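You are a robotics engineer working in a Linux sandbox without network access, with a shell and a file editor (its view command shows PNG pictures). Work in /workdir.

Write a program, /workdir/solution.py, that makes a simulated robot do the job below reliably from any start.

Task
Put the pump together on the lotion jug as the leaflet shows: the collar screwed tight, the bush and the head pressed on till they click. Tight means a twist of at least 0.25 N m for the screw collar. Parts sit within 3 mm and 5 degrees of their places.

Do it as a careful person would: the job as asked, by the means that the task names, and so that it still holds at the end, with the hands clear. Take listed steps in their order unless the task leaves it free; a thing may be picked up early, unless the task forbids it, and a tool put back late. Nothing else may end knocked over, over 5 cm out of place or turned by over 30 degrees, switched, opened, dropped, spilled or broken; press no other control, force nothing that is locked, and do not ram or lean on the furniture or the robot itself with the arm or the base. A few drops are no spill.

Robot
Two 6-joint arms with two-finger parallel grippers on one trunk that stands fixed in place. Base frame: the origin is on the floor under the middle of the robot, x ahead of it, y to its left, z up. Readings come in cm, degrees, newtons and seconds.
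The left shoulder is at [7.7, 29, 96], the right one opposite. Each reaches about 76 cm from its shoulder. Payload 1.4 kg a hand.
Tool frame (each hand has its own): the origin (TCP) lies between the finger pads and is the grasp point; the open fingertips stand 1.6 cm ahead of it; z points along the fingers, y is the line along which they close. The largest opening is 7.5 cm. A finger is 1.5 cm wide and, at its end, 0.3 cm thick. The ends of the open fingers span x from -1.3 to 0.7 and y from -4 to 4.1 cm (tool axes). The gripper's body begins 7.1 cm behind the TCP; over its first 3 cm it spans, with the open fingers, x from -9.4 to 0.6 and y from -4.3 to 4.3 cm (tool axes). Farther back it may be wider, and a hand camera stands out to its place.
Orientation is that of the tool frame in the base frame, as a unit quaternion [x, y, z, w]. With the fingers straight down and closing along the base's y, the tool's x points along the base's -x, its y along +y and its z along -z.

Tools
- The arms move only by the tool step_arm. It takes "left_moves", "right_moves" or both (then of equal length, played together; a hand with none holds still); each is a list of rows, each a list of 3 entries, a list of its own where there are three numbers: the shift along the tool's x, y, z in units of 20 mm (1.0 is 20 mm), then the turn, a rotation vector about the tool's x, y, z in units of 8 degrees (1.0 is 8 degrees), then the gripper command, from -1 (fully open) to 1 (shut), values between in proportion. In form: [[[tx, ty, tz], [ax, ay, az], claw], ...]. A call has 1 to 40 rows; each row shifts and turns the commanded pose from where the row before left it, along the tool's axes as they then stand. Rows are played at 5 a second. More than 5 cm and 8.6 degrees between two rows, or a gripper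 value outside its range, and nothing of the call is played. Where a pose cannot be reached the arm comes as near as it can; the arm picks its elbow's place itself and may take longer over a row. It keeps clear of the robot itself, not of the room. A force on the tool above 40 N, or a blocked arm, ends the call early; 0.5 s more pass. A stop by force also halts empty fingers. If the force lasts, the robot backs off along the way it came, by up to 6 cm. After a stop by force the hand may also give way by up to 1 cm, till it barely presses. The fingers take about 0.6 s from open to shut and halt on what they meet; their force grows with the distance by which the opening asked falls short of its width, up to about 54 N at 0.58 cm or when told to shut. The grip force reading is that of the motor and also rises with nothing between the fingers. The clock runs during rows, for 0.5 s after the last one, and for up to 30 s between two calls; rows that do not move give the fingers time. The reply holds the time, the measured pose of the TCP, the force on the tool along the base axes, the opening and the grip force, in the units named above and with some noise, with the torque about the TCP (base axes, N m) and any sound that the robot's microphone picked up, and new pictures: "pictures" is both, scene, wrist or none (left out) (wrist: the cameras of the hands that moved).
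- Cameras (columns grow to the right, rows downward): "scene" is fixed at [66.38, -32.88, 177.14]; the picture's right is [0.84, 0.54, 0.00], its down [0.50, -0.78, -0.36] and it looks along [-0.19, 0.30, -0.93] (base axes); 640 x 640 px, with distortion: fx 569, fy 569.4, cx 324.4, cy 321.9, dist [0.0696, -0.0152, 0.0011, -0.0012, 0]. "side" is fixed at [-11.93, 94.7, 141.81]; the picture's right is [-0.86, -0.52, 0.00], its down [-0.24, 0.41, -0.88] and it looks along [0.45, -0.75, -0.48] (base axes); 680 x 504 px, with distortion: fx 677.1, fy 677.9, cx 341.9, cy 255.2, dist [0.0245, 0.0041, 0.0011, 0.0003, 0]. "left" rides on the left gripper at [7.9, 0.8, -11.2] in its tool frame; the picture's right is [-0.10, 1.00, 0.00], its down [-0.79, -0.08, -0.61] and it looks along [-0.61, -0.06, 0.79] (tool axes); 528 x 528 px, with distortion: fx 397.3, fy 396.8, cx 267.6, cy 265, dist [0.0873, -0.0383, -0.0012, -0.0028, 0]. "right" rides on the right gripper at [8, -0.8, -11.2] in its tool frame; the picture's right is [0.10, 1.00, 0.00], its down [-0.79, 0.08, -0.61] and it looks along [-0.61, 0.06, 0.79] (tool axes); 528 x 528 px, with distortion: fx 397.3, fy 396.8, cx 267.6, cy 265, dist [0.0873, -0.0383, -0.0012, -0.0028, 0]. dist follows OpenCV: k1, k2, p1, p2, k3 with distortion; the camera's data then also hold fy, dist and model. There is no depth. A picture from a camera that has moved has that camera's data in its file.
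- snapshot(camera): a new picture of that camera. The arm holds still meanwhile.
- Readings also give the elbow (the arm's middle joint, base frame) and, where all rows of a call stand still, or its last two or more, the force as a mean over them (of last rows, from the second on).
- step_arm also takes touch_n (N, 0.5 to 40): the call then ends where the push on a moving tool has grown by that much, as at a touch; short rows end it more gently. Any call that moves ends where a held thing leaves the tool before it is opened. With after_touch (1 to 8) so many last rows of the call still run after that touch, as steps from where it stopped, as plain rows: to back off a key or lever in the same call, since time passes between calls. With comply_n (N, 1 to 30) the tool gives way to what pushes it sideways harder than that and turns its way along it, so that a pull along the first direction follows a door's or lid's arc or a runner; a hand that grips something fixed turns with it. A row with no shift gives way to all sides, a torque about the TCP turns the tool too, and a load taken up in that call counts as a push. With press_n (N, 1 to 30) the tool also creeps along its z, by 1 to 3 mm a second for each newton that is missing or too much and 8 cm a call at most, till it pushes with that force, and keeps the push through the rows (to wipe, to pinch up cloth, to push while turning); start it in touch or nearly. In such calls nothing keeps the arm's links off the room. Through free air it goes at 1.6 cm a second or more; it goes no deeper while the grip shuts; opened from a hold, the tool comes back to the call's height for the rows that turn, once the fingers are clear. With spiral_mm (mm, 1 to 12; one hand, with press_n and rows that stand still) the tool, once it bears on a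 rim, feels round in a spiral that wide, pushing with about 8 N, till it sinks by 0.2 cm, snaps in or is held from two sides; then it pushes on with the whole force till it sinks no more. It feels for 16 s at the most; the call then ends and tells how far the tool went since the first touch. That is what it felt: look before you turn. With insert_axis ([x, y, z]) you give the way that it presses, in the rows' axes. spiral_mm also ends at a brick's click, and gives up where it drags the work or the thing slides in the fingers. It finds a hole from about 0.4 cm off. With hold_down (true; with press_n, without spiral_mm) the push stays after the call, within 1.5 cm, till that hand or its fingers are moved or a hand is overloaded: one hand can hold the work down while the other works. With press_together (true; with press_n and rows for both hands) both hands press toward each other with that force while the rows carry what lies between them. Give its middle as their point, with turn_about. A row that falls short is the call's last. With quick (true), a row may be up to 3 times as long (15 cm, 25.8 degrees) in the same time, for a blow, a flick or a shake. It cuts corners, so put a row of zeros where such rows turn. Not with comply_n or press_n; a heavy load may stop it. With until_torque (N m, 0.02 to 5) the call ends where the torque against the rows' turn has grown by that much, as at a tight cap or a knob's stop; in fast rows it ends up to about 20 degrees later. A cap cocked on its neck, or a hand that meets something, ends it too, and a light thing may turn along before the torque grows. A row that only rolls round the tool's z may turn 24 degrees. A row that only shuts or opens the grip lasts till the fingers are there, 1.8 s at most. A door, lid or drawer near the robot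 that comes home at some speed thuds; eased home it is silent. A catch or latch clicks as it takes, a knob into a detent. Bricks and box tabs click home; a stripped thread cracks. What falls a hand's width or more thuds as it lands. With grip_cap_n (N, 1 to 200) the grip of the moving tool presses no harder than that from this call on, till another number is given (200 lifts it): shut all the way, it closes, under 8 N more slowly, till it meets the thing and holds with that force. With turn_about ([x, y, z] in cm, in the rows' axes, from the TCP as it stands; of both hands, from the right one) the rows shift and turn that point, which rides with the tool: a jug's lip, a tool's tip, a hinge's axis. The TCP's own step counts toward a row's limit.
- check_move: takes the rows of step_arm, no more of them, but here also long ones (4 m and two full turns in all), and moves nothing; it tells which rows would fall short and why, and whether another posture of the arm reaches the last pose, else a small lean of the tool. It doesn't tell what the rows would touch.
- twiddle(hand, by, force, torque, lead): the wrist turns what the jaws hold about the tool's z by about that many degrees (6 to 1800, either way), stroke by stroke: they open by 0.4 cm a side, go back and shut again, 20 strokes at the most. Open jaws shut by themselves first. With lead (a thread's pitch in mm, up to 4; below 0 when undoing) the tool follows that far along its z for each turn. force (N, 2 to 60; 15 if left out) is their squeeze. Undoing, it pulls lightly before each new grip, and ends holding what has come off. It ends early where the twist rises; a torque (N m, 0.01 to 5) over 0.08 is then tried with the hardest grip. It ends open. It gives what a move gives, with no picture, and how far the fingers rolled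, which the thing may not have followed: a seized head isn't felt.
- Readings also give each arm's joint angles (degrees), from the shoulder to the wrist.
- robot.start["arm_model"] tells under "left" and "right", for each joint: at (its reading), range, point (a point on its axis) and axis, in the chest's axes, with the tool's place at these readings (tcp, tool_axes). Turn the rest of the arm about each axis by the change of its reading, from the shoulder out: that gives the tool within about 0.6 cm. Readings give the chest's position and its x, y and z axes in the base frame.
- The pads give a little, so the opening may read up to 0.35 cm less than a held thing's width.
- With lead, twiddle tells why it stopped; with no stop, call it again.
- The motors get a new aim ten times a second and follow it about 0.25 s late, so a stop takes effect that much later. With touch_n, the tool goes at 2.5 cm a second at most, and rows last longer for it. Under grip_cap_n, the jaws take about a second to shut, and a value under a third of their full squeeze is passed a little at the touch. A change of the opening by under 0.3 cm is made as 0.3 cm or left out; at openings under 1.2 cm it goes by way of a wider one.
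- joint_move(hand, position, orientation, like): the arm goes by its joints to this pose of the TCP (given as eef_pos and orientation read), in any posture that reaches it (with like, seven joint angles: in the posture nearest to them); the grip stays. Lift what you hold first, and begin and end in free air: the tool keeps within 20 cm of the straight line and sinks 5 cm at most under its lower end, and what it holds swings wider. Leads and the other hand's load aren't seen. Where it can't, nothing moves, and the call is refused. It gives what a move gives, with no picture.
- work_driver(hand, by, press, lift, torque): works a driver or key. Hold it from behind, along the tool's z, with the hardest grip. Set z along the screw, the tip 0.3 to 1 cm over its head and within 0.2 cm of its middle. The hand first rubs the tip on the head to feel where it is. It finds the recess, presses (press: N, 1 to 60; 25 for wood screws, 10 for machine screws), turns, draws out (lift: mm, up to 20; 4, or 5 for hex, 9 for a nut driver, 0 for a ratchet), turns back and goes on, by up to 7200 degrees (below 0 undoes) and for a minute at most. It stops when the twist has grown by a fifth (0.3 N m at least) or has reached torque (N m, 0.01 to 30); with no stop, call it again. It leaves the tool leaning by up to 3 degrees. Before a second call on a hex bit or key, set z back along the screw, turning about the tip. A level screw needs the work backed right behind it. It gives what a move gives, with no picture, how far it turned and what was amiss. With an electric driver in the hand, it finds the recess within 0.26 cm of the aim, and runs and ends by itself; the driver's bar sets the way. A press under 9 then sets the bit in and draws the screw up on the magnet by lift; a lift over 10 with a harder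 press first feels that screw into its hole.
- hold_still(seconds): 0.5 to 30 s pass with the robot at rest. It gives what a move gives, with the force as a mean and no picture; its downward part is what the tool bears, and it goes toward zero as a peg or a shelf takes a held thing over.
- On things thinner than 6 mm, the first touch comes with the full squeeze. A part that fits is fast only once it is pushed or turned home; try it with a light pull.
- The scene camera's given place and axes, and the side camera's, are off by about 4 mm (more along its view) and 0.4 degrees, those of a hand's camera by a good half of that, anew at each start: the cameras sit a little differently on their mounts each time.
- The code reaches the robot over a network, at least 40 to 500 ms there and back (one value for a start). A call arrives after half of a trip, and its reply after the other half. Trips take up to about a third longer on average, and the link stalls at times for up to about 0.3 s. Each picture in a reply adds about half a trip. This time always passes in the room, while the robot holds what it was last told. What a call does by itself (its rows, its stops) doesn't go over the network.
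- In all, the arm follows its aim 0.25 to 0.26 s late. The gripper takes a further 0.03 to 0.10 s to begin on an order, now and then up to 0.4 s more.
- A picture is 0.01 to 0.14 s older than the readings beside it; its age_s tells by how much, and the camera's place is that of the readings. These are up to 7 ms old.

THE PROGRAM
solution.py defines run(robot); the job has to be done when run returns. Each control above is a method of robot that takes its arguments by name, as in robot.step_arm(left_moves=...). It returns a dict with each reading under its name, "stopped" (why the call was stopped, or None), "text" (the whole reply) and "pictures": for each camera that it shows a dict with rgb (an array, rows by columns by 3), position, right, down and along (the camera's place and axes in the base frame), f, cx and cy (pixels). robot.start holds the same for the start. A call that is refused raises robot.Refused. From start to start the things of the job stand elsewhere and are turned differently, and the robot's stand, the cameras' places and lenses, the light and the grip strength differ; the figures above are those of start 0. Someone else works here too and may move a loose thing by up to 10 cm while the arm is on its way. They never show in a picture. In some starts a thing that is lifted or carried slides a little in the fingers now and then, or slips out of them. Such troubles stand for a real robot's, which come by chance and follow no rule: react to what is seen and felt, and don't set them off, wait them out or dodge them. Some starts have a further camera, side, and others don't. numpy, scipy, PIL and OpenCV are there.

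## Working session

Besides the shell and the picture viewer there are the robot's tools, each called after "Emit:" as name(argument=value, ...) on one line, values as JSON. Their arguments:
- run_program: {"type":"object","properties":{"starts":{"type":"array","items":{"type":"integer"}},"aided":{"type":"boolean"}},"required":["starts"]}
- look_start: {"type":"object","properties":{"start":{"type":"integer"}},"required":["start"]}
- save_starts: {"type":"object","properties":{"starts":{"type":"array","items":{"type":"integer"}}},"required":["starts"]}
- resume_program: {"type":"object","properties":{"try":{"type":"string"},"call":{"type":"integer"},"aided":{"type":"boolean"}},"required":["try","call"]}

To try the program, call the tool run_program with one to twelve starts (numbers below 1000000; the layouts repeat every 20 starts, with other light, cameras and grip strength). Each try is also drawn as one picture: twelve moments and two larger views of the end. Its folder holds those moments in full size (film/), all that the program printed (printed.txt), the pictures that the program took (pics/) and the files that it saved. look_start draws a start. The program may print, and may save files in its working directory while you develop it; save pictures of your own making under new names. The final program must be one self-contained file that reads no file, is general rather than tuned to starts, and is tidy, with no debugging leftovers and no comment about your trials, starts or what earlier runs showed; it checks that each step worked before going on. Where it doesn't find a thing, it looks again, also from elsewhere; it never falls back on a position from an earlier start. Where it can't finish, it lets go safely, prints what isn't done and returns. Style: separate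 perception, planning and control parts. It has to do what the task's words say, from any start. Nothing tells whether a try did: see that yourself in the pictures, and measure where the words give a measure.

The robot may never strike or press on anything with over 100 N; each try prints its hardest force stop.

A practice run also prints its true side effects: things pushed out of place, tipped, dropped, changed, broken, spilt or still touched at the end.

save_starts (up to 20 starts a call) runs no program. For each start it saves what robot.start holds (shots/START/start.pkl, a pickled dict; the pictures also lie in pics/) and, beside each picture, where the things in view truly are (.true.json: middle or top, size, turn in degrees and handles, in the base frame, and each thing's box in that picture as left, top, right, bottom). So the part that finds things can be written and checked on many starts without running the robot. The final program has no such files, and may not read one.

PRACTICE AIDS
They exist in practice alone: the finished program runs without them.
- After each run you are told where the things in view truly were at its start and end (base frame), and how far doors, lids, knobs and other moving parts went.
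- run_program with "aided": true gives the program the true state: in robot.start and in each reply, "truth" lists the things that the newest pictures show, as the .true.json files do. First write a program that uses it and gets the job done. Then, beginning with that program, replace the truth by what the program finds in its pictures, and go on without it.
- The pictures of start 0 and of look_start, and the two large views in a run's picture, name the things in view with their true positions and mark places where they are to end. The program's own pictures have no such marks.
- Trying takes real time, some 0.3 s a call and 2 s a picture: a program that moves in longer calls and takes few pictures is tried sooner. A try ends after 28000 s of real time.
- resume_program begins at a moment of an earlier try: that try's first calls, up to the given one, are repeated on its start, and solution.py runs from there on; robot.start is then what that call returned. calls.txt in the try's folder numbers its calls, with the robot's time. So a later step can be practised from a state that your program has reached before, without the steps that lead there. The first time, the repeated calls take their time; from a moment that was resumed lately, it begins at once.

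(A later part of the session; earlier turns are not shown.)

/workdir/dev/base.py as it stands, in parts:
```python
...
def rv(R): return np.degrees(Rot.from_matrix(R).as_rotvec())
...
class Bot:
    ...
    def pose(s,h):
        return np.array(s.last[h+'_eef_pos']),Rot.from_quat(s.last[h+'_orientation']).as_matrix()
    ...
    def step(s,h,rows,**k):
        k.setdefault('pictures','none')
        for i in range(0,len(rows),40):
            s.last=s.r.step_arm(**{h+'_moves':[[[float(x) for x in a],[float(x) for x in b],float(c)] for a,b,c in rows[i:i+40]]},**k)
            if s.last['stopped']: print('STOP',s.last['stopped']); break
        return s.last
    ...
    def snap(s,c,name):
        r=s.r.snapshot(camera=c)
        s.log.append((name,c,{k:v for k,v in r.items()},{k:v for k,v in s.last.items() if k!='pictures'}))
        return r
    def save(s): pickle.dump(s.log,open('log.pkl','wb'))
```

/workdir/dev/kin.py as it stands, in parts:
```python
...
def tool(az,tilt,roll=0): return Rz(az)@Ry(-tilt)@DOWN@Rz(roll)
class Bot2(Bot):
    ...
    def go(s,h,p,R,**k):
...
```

View /workdir/pics/v.png

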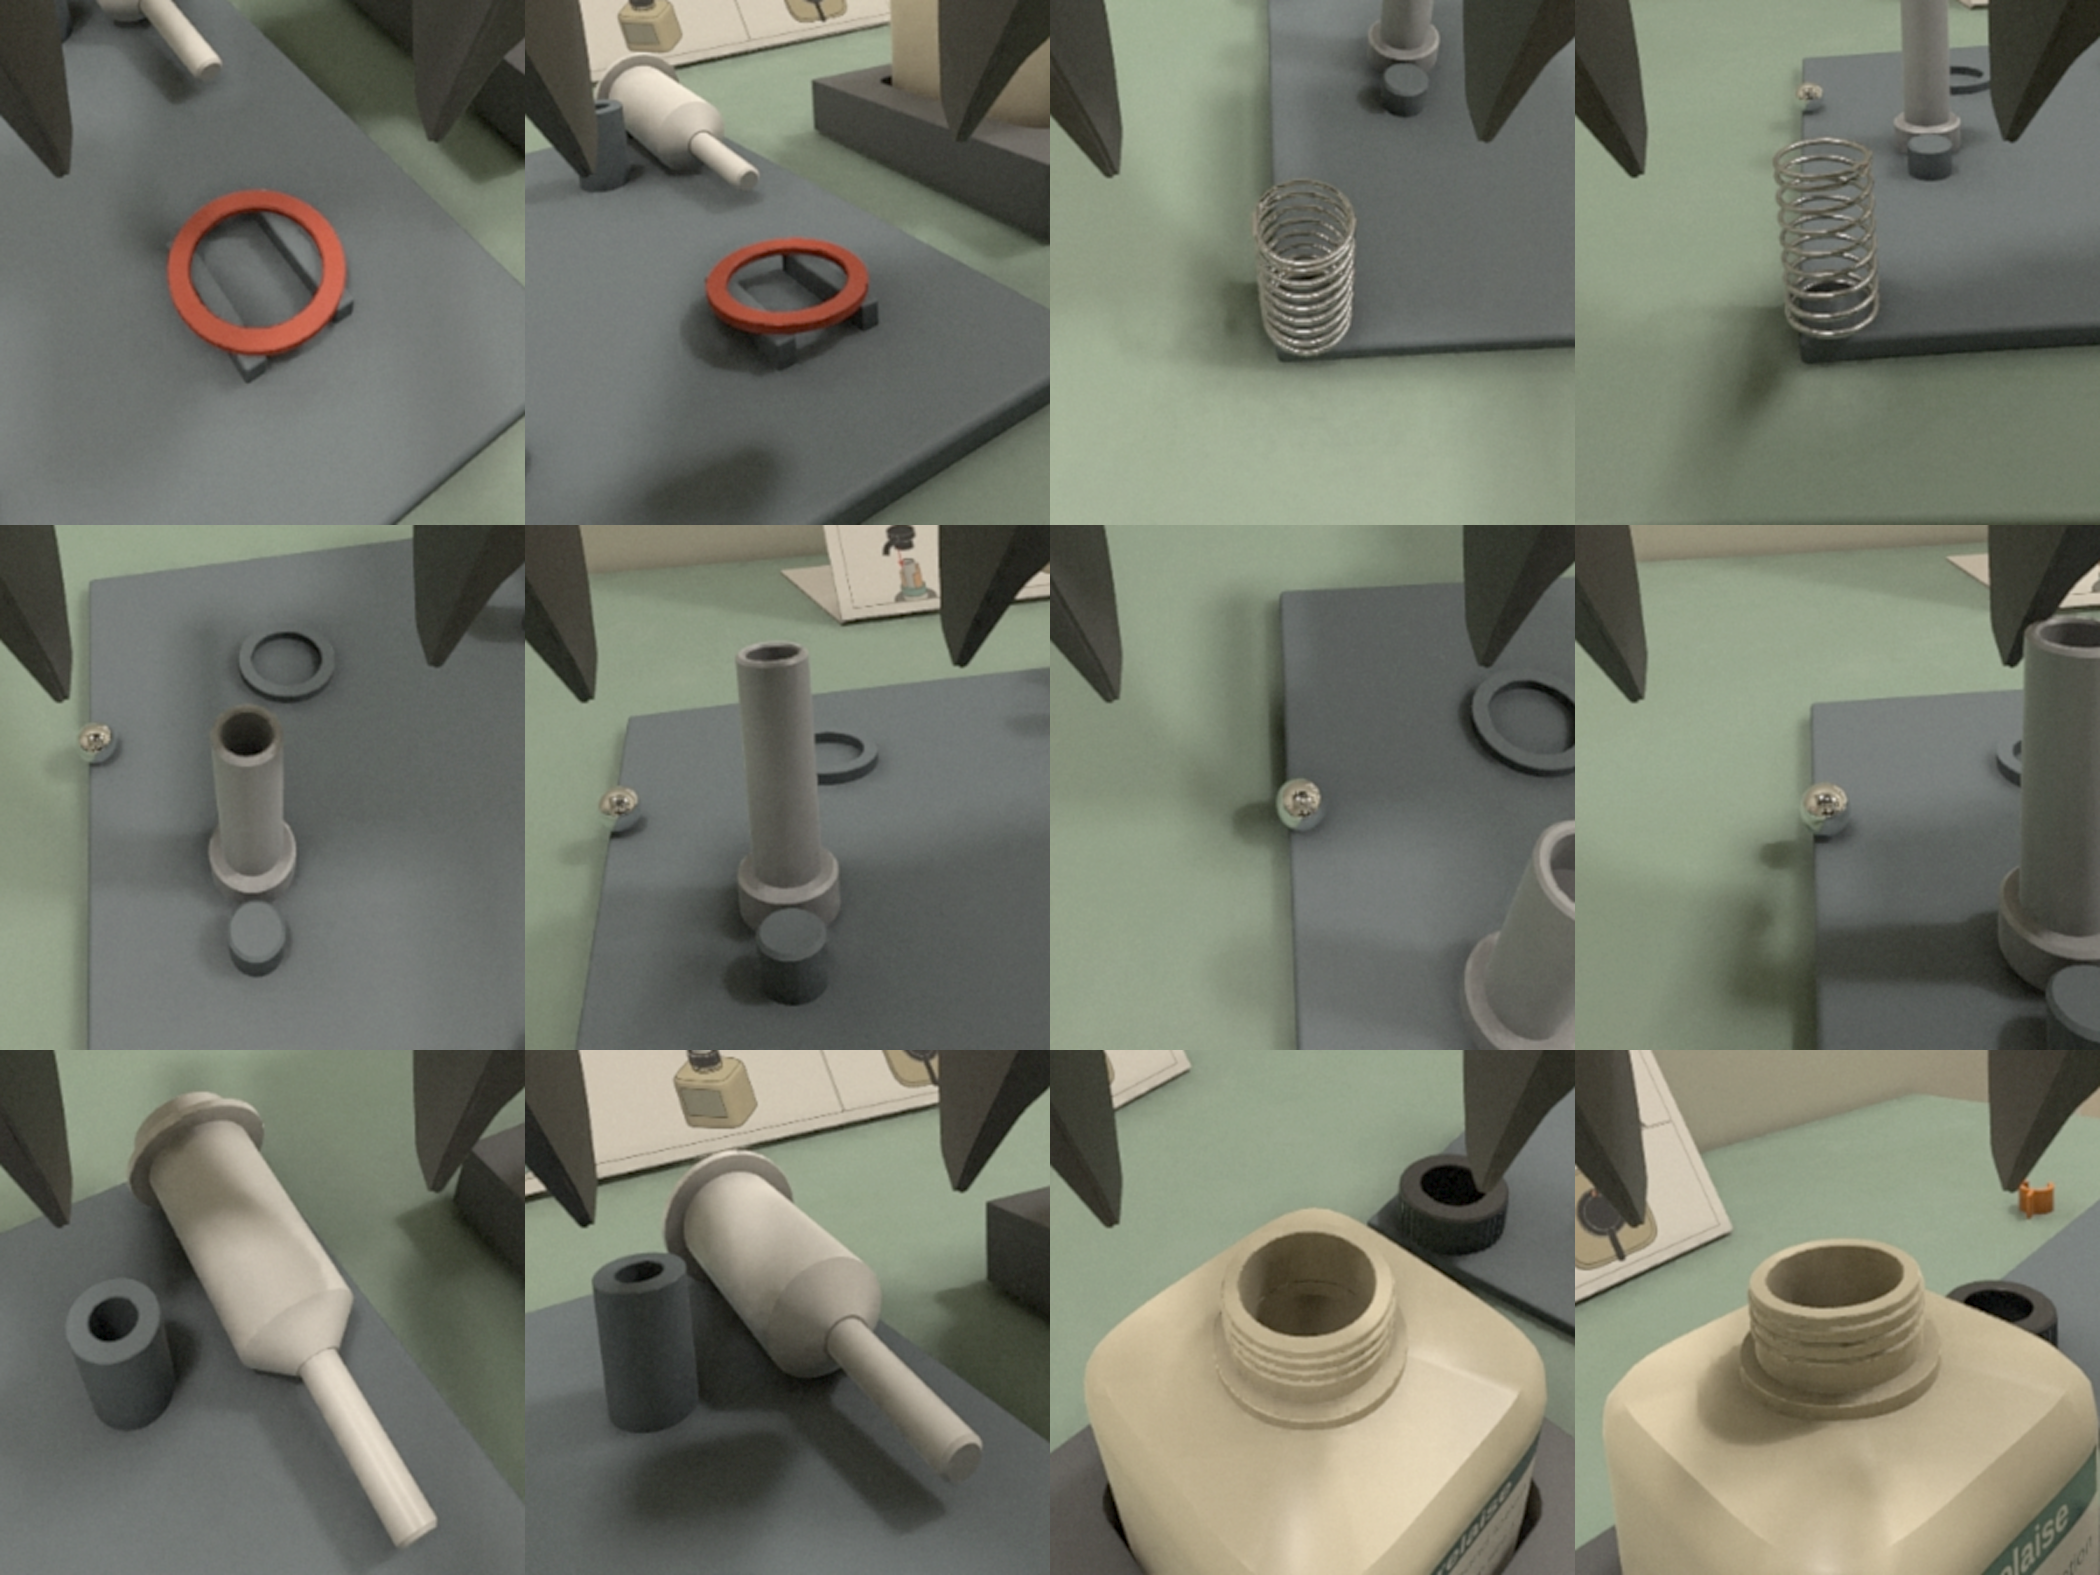

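View /workdir/pics/v2.png

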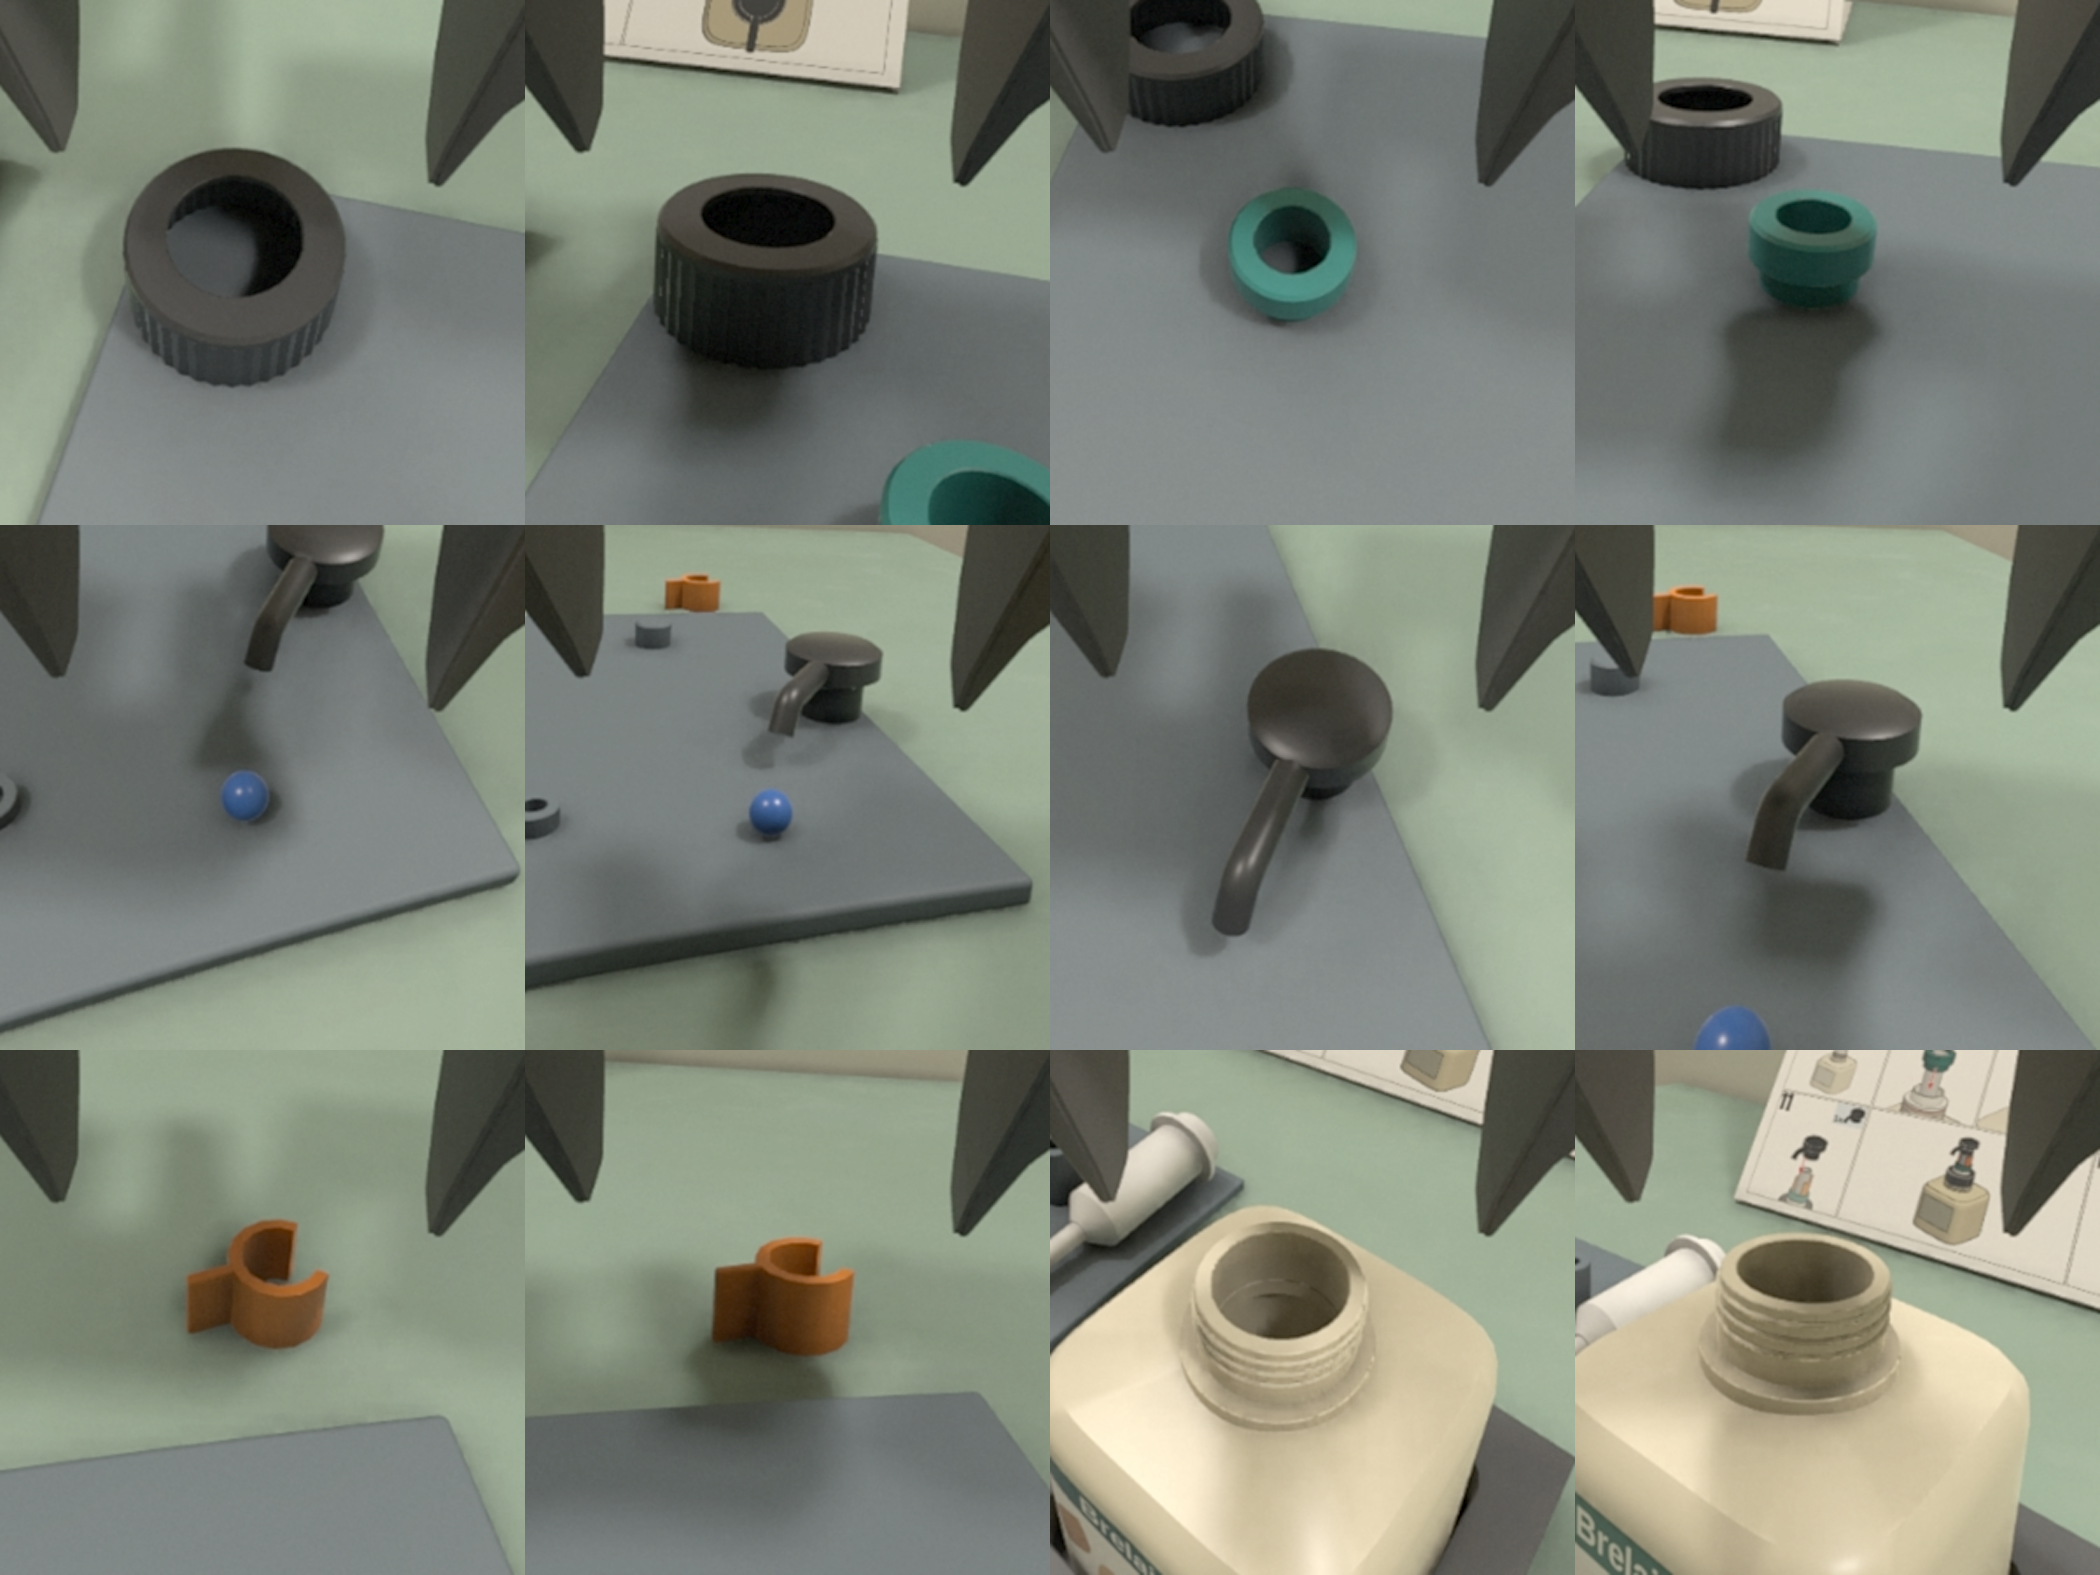

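```bash
cd /workdir; cat dev/base.py dev/kin.py > solution.py; cat >> solution.py <<'E'
def run(robot):
    b=Bot2(robot)
    h='right'
    R=tool(30,30); p=np.array([45,-8,95.])
    b.go(h,p,R)
    def st(d,n=1,still=0,**k):
        p0,R0=b.pose(h)
        b.step(h,[[list(R0.T@np.array(d)/2/n),[0,0,0],-1]]*n+[[[0,0,0],[0,0,0],-1]]*still,**k)
        p1,R1=b.pose(h); print('cmd',d,n,still,'got',p1-p0,rv(R1@R0.T),'t',b.last['time'],'F',b.last[h+'_force'])
    for i in range(3): st([0,0,0])
    for i in range(6): st([.05,0,0])
    for i in range(6): st([-.05,0,0])
    for i in range(6): st([0,0.05,0])
    for i in range(6): st([0,0,-0.05])
    for i in range(4): st([0,-.2,0])
    for i in range(4): st([0,0,.2])
    st([0,0,-2],2); st([0,0,0],1,5); st([0,0,2],10); st([0,0,0],1,5); st([0,0,-2],10,5)
    p0=b.pose(h)[0]; b.last=robot.hold_still(seconds=5); print(b.pose(h)[0]-p0,b.last['text'])
    # fingers at several openings
    for h in ('right','left'):
        b.go(h,[42,-22 if h=='right' else 5,92] if h=='right' else [52,45,92],tool(0,20))
    b.go('right',[50,-48,92],tool(0,20))
    for h in ('right','left'):
        for g in (-1,-.6,-.2,.2,.6,1,-1):
            b.step(h,[[[0,0,0],[0,0,0],g]]*3); print(h,g,b.last[h+'_grip_width'],b.last[h+'_grasp_force'],b.last['time']); b.snap(h,'fing')
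    # the right hand seen by the left
    b.go('left',[38,28,98],tool(-80,45))
    for az in (0,45,90,-45,-90):
        b.go('right',[40,-5,93],tool(az,0)); b.snap('left','hand')
    b.save()
E

```

```text
(no output)
```

Emit:
run_program(starts=[0])

```text
start 0: the program ran to its end; ended at 103 s after 92 calls; force stops 0; side effects: none; picture: runs/005_start0/film.png
truly, at the start (base frame, cm): neck gasket middle [40.5, 14.1, 75.7], turned -87.0 degrees; pump barrel middle [53.3, 12.4, 76.5], turned 94.0 degrees; steel ball middle [49.6, 34.1, 75.5], turned -85.0 degrees; pump spring middle [34.6, 32.7, 77.0], turned -92.0 degrees; pump piston middle [44.9, 29.1, 78.3], turned 63.0 degrees; blue ball middle [36.7, -37.3, 75.4], turned -35.0 degrees; lock clip middle [62.8, -36.6, 75.0], turned 19.0 degrees; guide bush middle [47.0, -24.0, 75.7], turned 98.0 degrees; screw collar middle [53.6, -18.5, 75.9], turned 55.0 degrees; pump head middle [43.3, -40.1, 76.2], turned -123.0 degrees; parts board middle [47.0, 21.5, 76.1], turned -87.0 degrees; lotion jug middle [47.5, -3.0, 80.9], turned -90.0 degrees; jug holder middle [47.5, -3.0, 75.5], turned -90.0 degrees; parts board middle [45.4, -29.6, 75.0], turned -83.0 degrees
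truly, at the end (base frame, cm): neck gasket middle [40.5, 14.1, 75.7], turned -87.0 degrees; pump barrel middle [53.3, 12.4, 76.5], turned 94.0 degrees; steel ball middle [49.6, 34.1, 75.5], turned -85.0 degrees; pump spring middle [34.6, 32.7, 77.0], turned -92.0 degrees; pump piston middle [44.9, 29.1, 78.3], turned 63.0 degrees; blue ball middle [36.7, -37.3, 75.4], turned -35.0 degrees; lock clip middle [62.8, -36.6, 75.0], turned 19.0 degrees; guide bush middle [47.0, -24.0, 75.7], turned 98.0 degrees; screw collar middle [53.6, -18.5, 75.9], turned 55.0 degrees; pump head middle [43.3, -40.1, 76.2], turned -123.0 degrees; lotion jug middle [47.5, -3.0, 80.9], turned -90.0 degrees; jug holder middle [47.5, -3.0, 75.5], turned -90.0 degrees; parts board middle [47.0, 21.5, 76.1], turned -87.0 degrees; parts board middle [45.4, -29.6, 75.0], turned -83.0 degrees
]
cmd [0, 0, 0] 1 5 got [-0.01 -0.01  0.02] [0. 0. 0.] t 38.2 F [-1.0, 0.5, -0.7]
cmd [0, 0, -2] 10 5 got [-0.31 -0.17 -1.78] [-0.37  0.54 -0.07] t 41.7 F [-1.6, -1.2, 1.5]
[ 0.01  0.01 -0.01] time: 47.3
left_eef_pos: [30.51, 14.0, 100.73]
left_orientation: [0.004, 1.0, 0.002, 0.004]
left_force: [0.1, -0.1, -0.2]
left_mean force: [-0.05, 0.06, -0.04]
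left_ft_torque: [0.03, -0.06, -0.01]
left_grip_width: 7.5
left_grasp_force: 0.1
left_joint angles: [29.3, 12.9, 0.0, 83.9, 82.9, 90.4, 28.8]
left_elbow: [12.91, 26.09, 121.7]
right_eef_pos: [45.17, -8.25, 93.6]
right_orientation: [-0.241, 0.935, 0.067, 0.252]
right_force: [-0.8, -0.5, 1.5]
right_mean force: [-1.99, -0.87, 0.17]
right_ft_torque: [-0.04, 0.05, -0.06]
right_grip_width: 7.5
right_grasp_force: 0.1
right_joint angles: [29.0, 21.4, 0.0, 91.6, 36.9, 89.8, 0.0]
right_elbow: [16.18, -24.41, 120.61]
chest position: [0.01, -0.01, 96.0]
chest axes: [[1.0, 0.0, 0.0], [0.0, 1.0, 0.0], [0.0, 0.0, 1.0]]
move right t 49.6 aim [ 42. -22.  92.] err [-0.04 -0.05  0.03] rot [ 0.51 -0.04 -0.26] F [2.6, 0.1, -0.6] q [12.8, 13.6, 0.0, 102.9, 44.0, 94.0, 12.4]
move left t 53.5 aim [52. 45. 92.] err [0.13 0.12 0.03] rot [ 0.29 -0.15 -0.3 ] F [0.5, -1.2, 1.1] q [-18.7, 41.1, 0.0, 62.1, 57.6, 83.8, -18.0]
move right t 57.0 aim [ 50. -48.  92.] err [-0.31  0.06 -0.02] rot [-0.04  0.42  0.23] F [-3.8, 1.5, -0.6] q [-23.0, 38.3, 0.0, 66.7, 56.8, 82.5, -21.9]
right -1 7.5 0.1 58.2
right -0.6 6.0 0.1 59.6
right -0.2 4.51 0.0 61.1
right 0.2 2.99 0.1 62.5
right 0.6 1.5 0.1 64.0
right 1 0.0 41.5 65.4
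right -1 7.46 0.2 67.1
left -1 7.5 0.1 68.3
left -0.6 6.0 0.0 69.7
left -0.2 4.51 0.1 71.2
left 0.2 2.99 0.0 72.6
left 0.6 1.5 0.0 74.1
left 1 0.0 41.2 75.5
left -1 7.46 0.0 77.1
move left t 82.5 aim [38. 28. 98.] err [-0.15 -0.1   0.03] rot [-0.07 -0.13 -0.55] F [-0.1, -0.1, -0.9] q [-12.0, 9.3, 0.0, 98.5, 74.7, 45.0, -93.7]
move right t 87.1 aim [40. -5. 93.] err [-0.26 -0.04 -0.01] rot [-0.23  0.23 -0.23] F [-3.2, -2.0, -2.1] q [33.2, 44.7, 0.0, 54.0, 81.6, 90.1, 33.4]
move right t 90.9 aim [40. -5. 93.] err [-0.14 -0.1  -0.18] rot [-0.6   0.25  0.39] F [3.9, 1.9, 0.9] q [37.3, 47.9, 0.0, 48.9, 83.8, 90.3, -8.1]
move right t 94.7 aim [40. -5. 93.] err [-0.05 -0.08 -0.02] rot [-0.16  0.    0.65] F [0.3, 1.0, -0.6] q [40.9, 42.1, 0.0, 58.5, 79.5, 90.1, -49.7]
move right t 102.7 aim [40. -5. 93.] err [-0.02  0.04  0.  ] rot [ 0.19  0.17 -0.54] F [3.7, 2.5, -0.3] q [30.5, 37.0, 0.0, 66.9, 76.2, 89.8, 76.0]
UNREACH right [40. -5. 93.]
```

```bash
cd /workdir; head -40 runs/005_start0/printed.txt | cut -c1-110; python3 -c "
import cv2,numpy as np,glob,pickle
L=pickle.load(open('runs/005_start0/log.pkl','rb'))
a=[l[2]['pictures'][l[1]]['rgb'][:,:,::-1] for l in L]
a=[(255*(x/255.)**0.55).astype('uint8') for x in a]
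cv2.imwrite('pics/v.png',np.vstack([np.hstack([a[0],a[2],a[3],a[5]]),np.hstack([x[::-1,::-1] for x in a[14:18]])]))
"
```

```text
move right t 4.5 aim [45. -8. 95.] err [0.28 0.34 0.16] rot [ 0.23 -0.43  0.03] F [-3.3, -3.2, -0.6] q [29.6, 
cmd [0, 0, 0] 1 0 got [-0.02  0.04  0.  ] [ 0.06  0.02 -0.21] t 5.3 F [-1.6, -2.0, -0.9]
cmd [0, 0, 0] 1 0 got [0. 0. 0.] [0. 0. 0.] t 6.0 F [-0.6, -1.7, -0.5]
cmd [0, 0, 0] 1 0 got [0.   0.01 0.  ] [0. 0. 0.] t 6.8 F [-2.1, -1.2, -0.2]
cmd [0.05, 0, 0] 1 0 got [ 0.06 -0.1  -0.01] [ 0.02  0.04 -0.14] t 7.6 F [-2.3, -1.4, -0.4]
cmd [0.05, 0, 0] 1 0 got [0.13 0.09 0.07] [ 0.09 -0.24 -0.09] t 8.3 F [-3.5, -1.9, -1.0]
cmd [0.05, 0, 0] 1 0 got [0.01 0.   0.  ] [0. 0. 0.] t 9.1 F [-2.4, -2.3, -1.1]
cmd [0.05, 0, 0] 1 0 got [0.01 0.   0.  ] [0. 0. 0.] t 9.9 F [-2.9, -1.0, -2.3]
cmd [0.05, 0, 0] 1 0 got [ 0.06 -0.01 -0.11] [-0.07  0.13  0.09] t 10.7 F [-3.5, -1.5, -1.5]
cmd [0.05, 0, 0] 1 0 got [0.07 0.04 0.1 ] [ 0.14 -0.11  0.05] t 11.4 F [-3.1, -2.6, -1.3]
cmd [-0.05, 0, 0] 1 0 got [0.01 0.01 0.  ] [0. 0. 0.] t 12.2 F [-2.4, -1.4, -1.6]
cmd [-0.05, 0, 0] 1 0 got [0.   0.   0.01] [0. 0. 0.] t 12.9 F [-4.0, -1.4, -0.7]
cmd [-0.05, 0, 0] 1 0 got [0. 0. 0.] [0. 0. 0.] t 13.7 F [-3.1, -1.8, -1.5]
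cmd [-0.05, 0, 0] 1 0 got [-0.05  0.05  0.02] [0. 0. 0.] t 14.5 F [0.7, 0.4, 2.3]
cmd [-0.05, 0, 0] 1 0 got [ 0.    0.   -0.01] [0. 0. 0.] t 15.2 F [0.5, -0.1, 1.2]
cmd [-0.05, 0, 0] 1 0 got [-0.16 -0.02 -0.13] [-0.2   0.21  0.06] t 16.0 F [2.2, 0.6, -0.2]
cmd [0, 0.05, 0] 1 0 got [ 0.   -0.01 -0.01] [0. 0. 0.] t 16.7 F [2.2, 1.1, 1.4]
cmd [0, 0.05, 0] 1 0 got [-0.01  0.02  0.  ] [0. 0. 0.] t 17.5 F [1.8, 0.2, 1.2]
cmd [0, 0.05, 0] 1 0 got [-0.01  0.03 -0.01] [0. 0. 0.] t 18.3 F [0.7, -0.4, -0.1]
cmd [0, 0.05, 0] 1 0 got [-0.03  0.03 -0.01] [ 0.11 -0.    0.06] t 19.0 F [2.1, 0.2, 0.2]
cmd [0, 0.05, 0] 1 0 got [0. 0. 0.] [0. 0. 0.] t 19.8 F [1.5, -1.0, 0.1]
cmd [0, 0.05, 0] 1 0 got [0.05 0.14 0.1 ] [ 0.13 -0.19  0.12] t 20.5 F [0.0, -0.2, -0.3]
cmd [0, 0, -0.05] 1 0 got [-0.01  0.01  0.  ] [0. 0. 0.] t 21.3 F [1.1, -0.1, 0.0]
cmd [0, 0, -0.05] 1 0 got [ 0.01 -0.02 -0.02] [-0.11  0.09 -0.13] t 22.1 F [-1.3, -1.1, -1.0]
cmd [0, 0, -0.05] 1 0 got [-0.21 -0.04 -0.18] [-0.09  0.35 -0.  ] t 22.8 F [1.5, 1.0, 2.1]
cmd [0, 0, -0.05] 1 0 got [-0.01 -0.03 -0.05] [0. 0. 0.] t 23.6 F [1.3, 0.6, 1.3]
cmd [0, 0, -0.05] 1 0 got [ 0.    0.01 -0.01] [-0.14  0.08 -0.02] t 24.3 F [1.4, 0.1, 0.9]
cmd [0, 0, -0.05] 1 0 got [ 0.   -0.12 -0.14] [ 0.02  0.04 -0.14] t 25.1 F [1.3, 1.4, 1.9]
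cmd [0, -0.2, 0] 1 0 got [-0.01 -0.08 -0.07] [-0.03  0.11  0.01] t 25.8 F [2.4, 1.3, 2.0]
cmd [0, -0.2, 0] 1 0 got [-0.05 -0.22 -0.17] [-0.14  0.22 -0.15] t 26.6 F [3.1, 1.6, 1.6]
cmd [0, -0.2, 0] 1 0 got [ 0.05 -0.19 -0.07] [-0.02 -0.01 -0.35] t 27.4 F [2.5, 1.3, -0.1]
cmd [0, -0.2, 0] 1 0 got [-0.02 -0.13  0.08] [ 0.06 -0.1  -0.11] t 28.1 F [3.0, 3.1, 0.6]
cmd [0, 0, 0.2] 1 0 got [ 0.   -0.04 -0.01] [0.08 0.02 0.14] t 28.9 F [0.8, 0.1, -1.9]
cmd [0, 0, 0.2] 1 0 got [0.04 0.08 0.25] [ 0.23 -0.31 -0.07] t 29.6 F [-0.5, 0.4, -1.5]
cmd [0, 0, 0.2] 1 0 got [0.15 0.02 0.27] [ 0.19 -0.29  0.01] t 30.4 F [-0.9, 0.5, -2.1]
cmd [0, 0, 0.2] 1 0 got [0.06 0.06 0.21] [ 0.04 -0.14  0.02] t 31.1 F [0.0, -0.2, -1.7]
cmd [0, 0, -2] 2 0 got [-0.41 -0.33 -1.66] [-0.42  0.75 -0.06] t 32.1 F [-0.2, -0.3, 0.6]
cmd [0, 0, 0] 1 5 got [ 0.14  0.06 -0.03] [ 0.06 -0.21 -0.02] t 33.9 F [0.8, 1.1, 0.5]
cmd [0, 0, 2] 10 0 got [0.35 0.22 1.8 ] [ 0.42 -0.64 -0.04] t 36.4 F [-1.1, -0.5, -2.0]
cmd [0, 0, 0] 1 5 got [-0.01 -0.01  0.02] [0. 0. 0.] t 38.2 F [-1.0, 0.5, -0.7]
```

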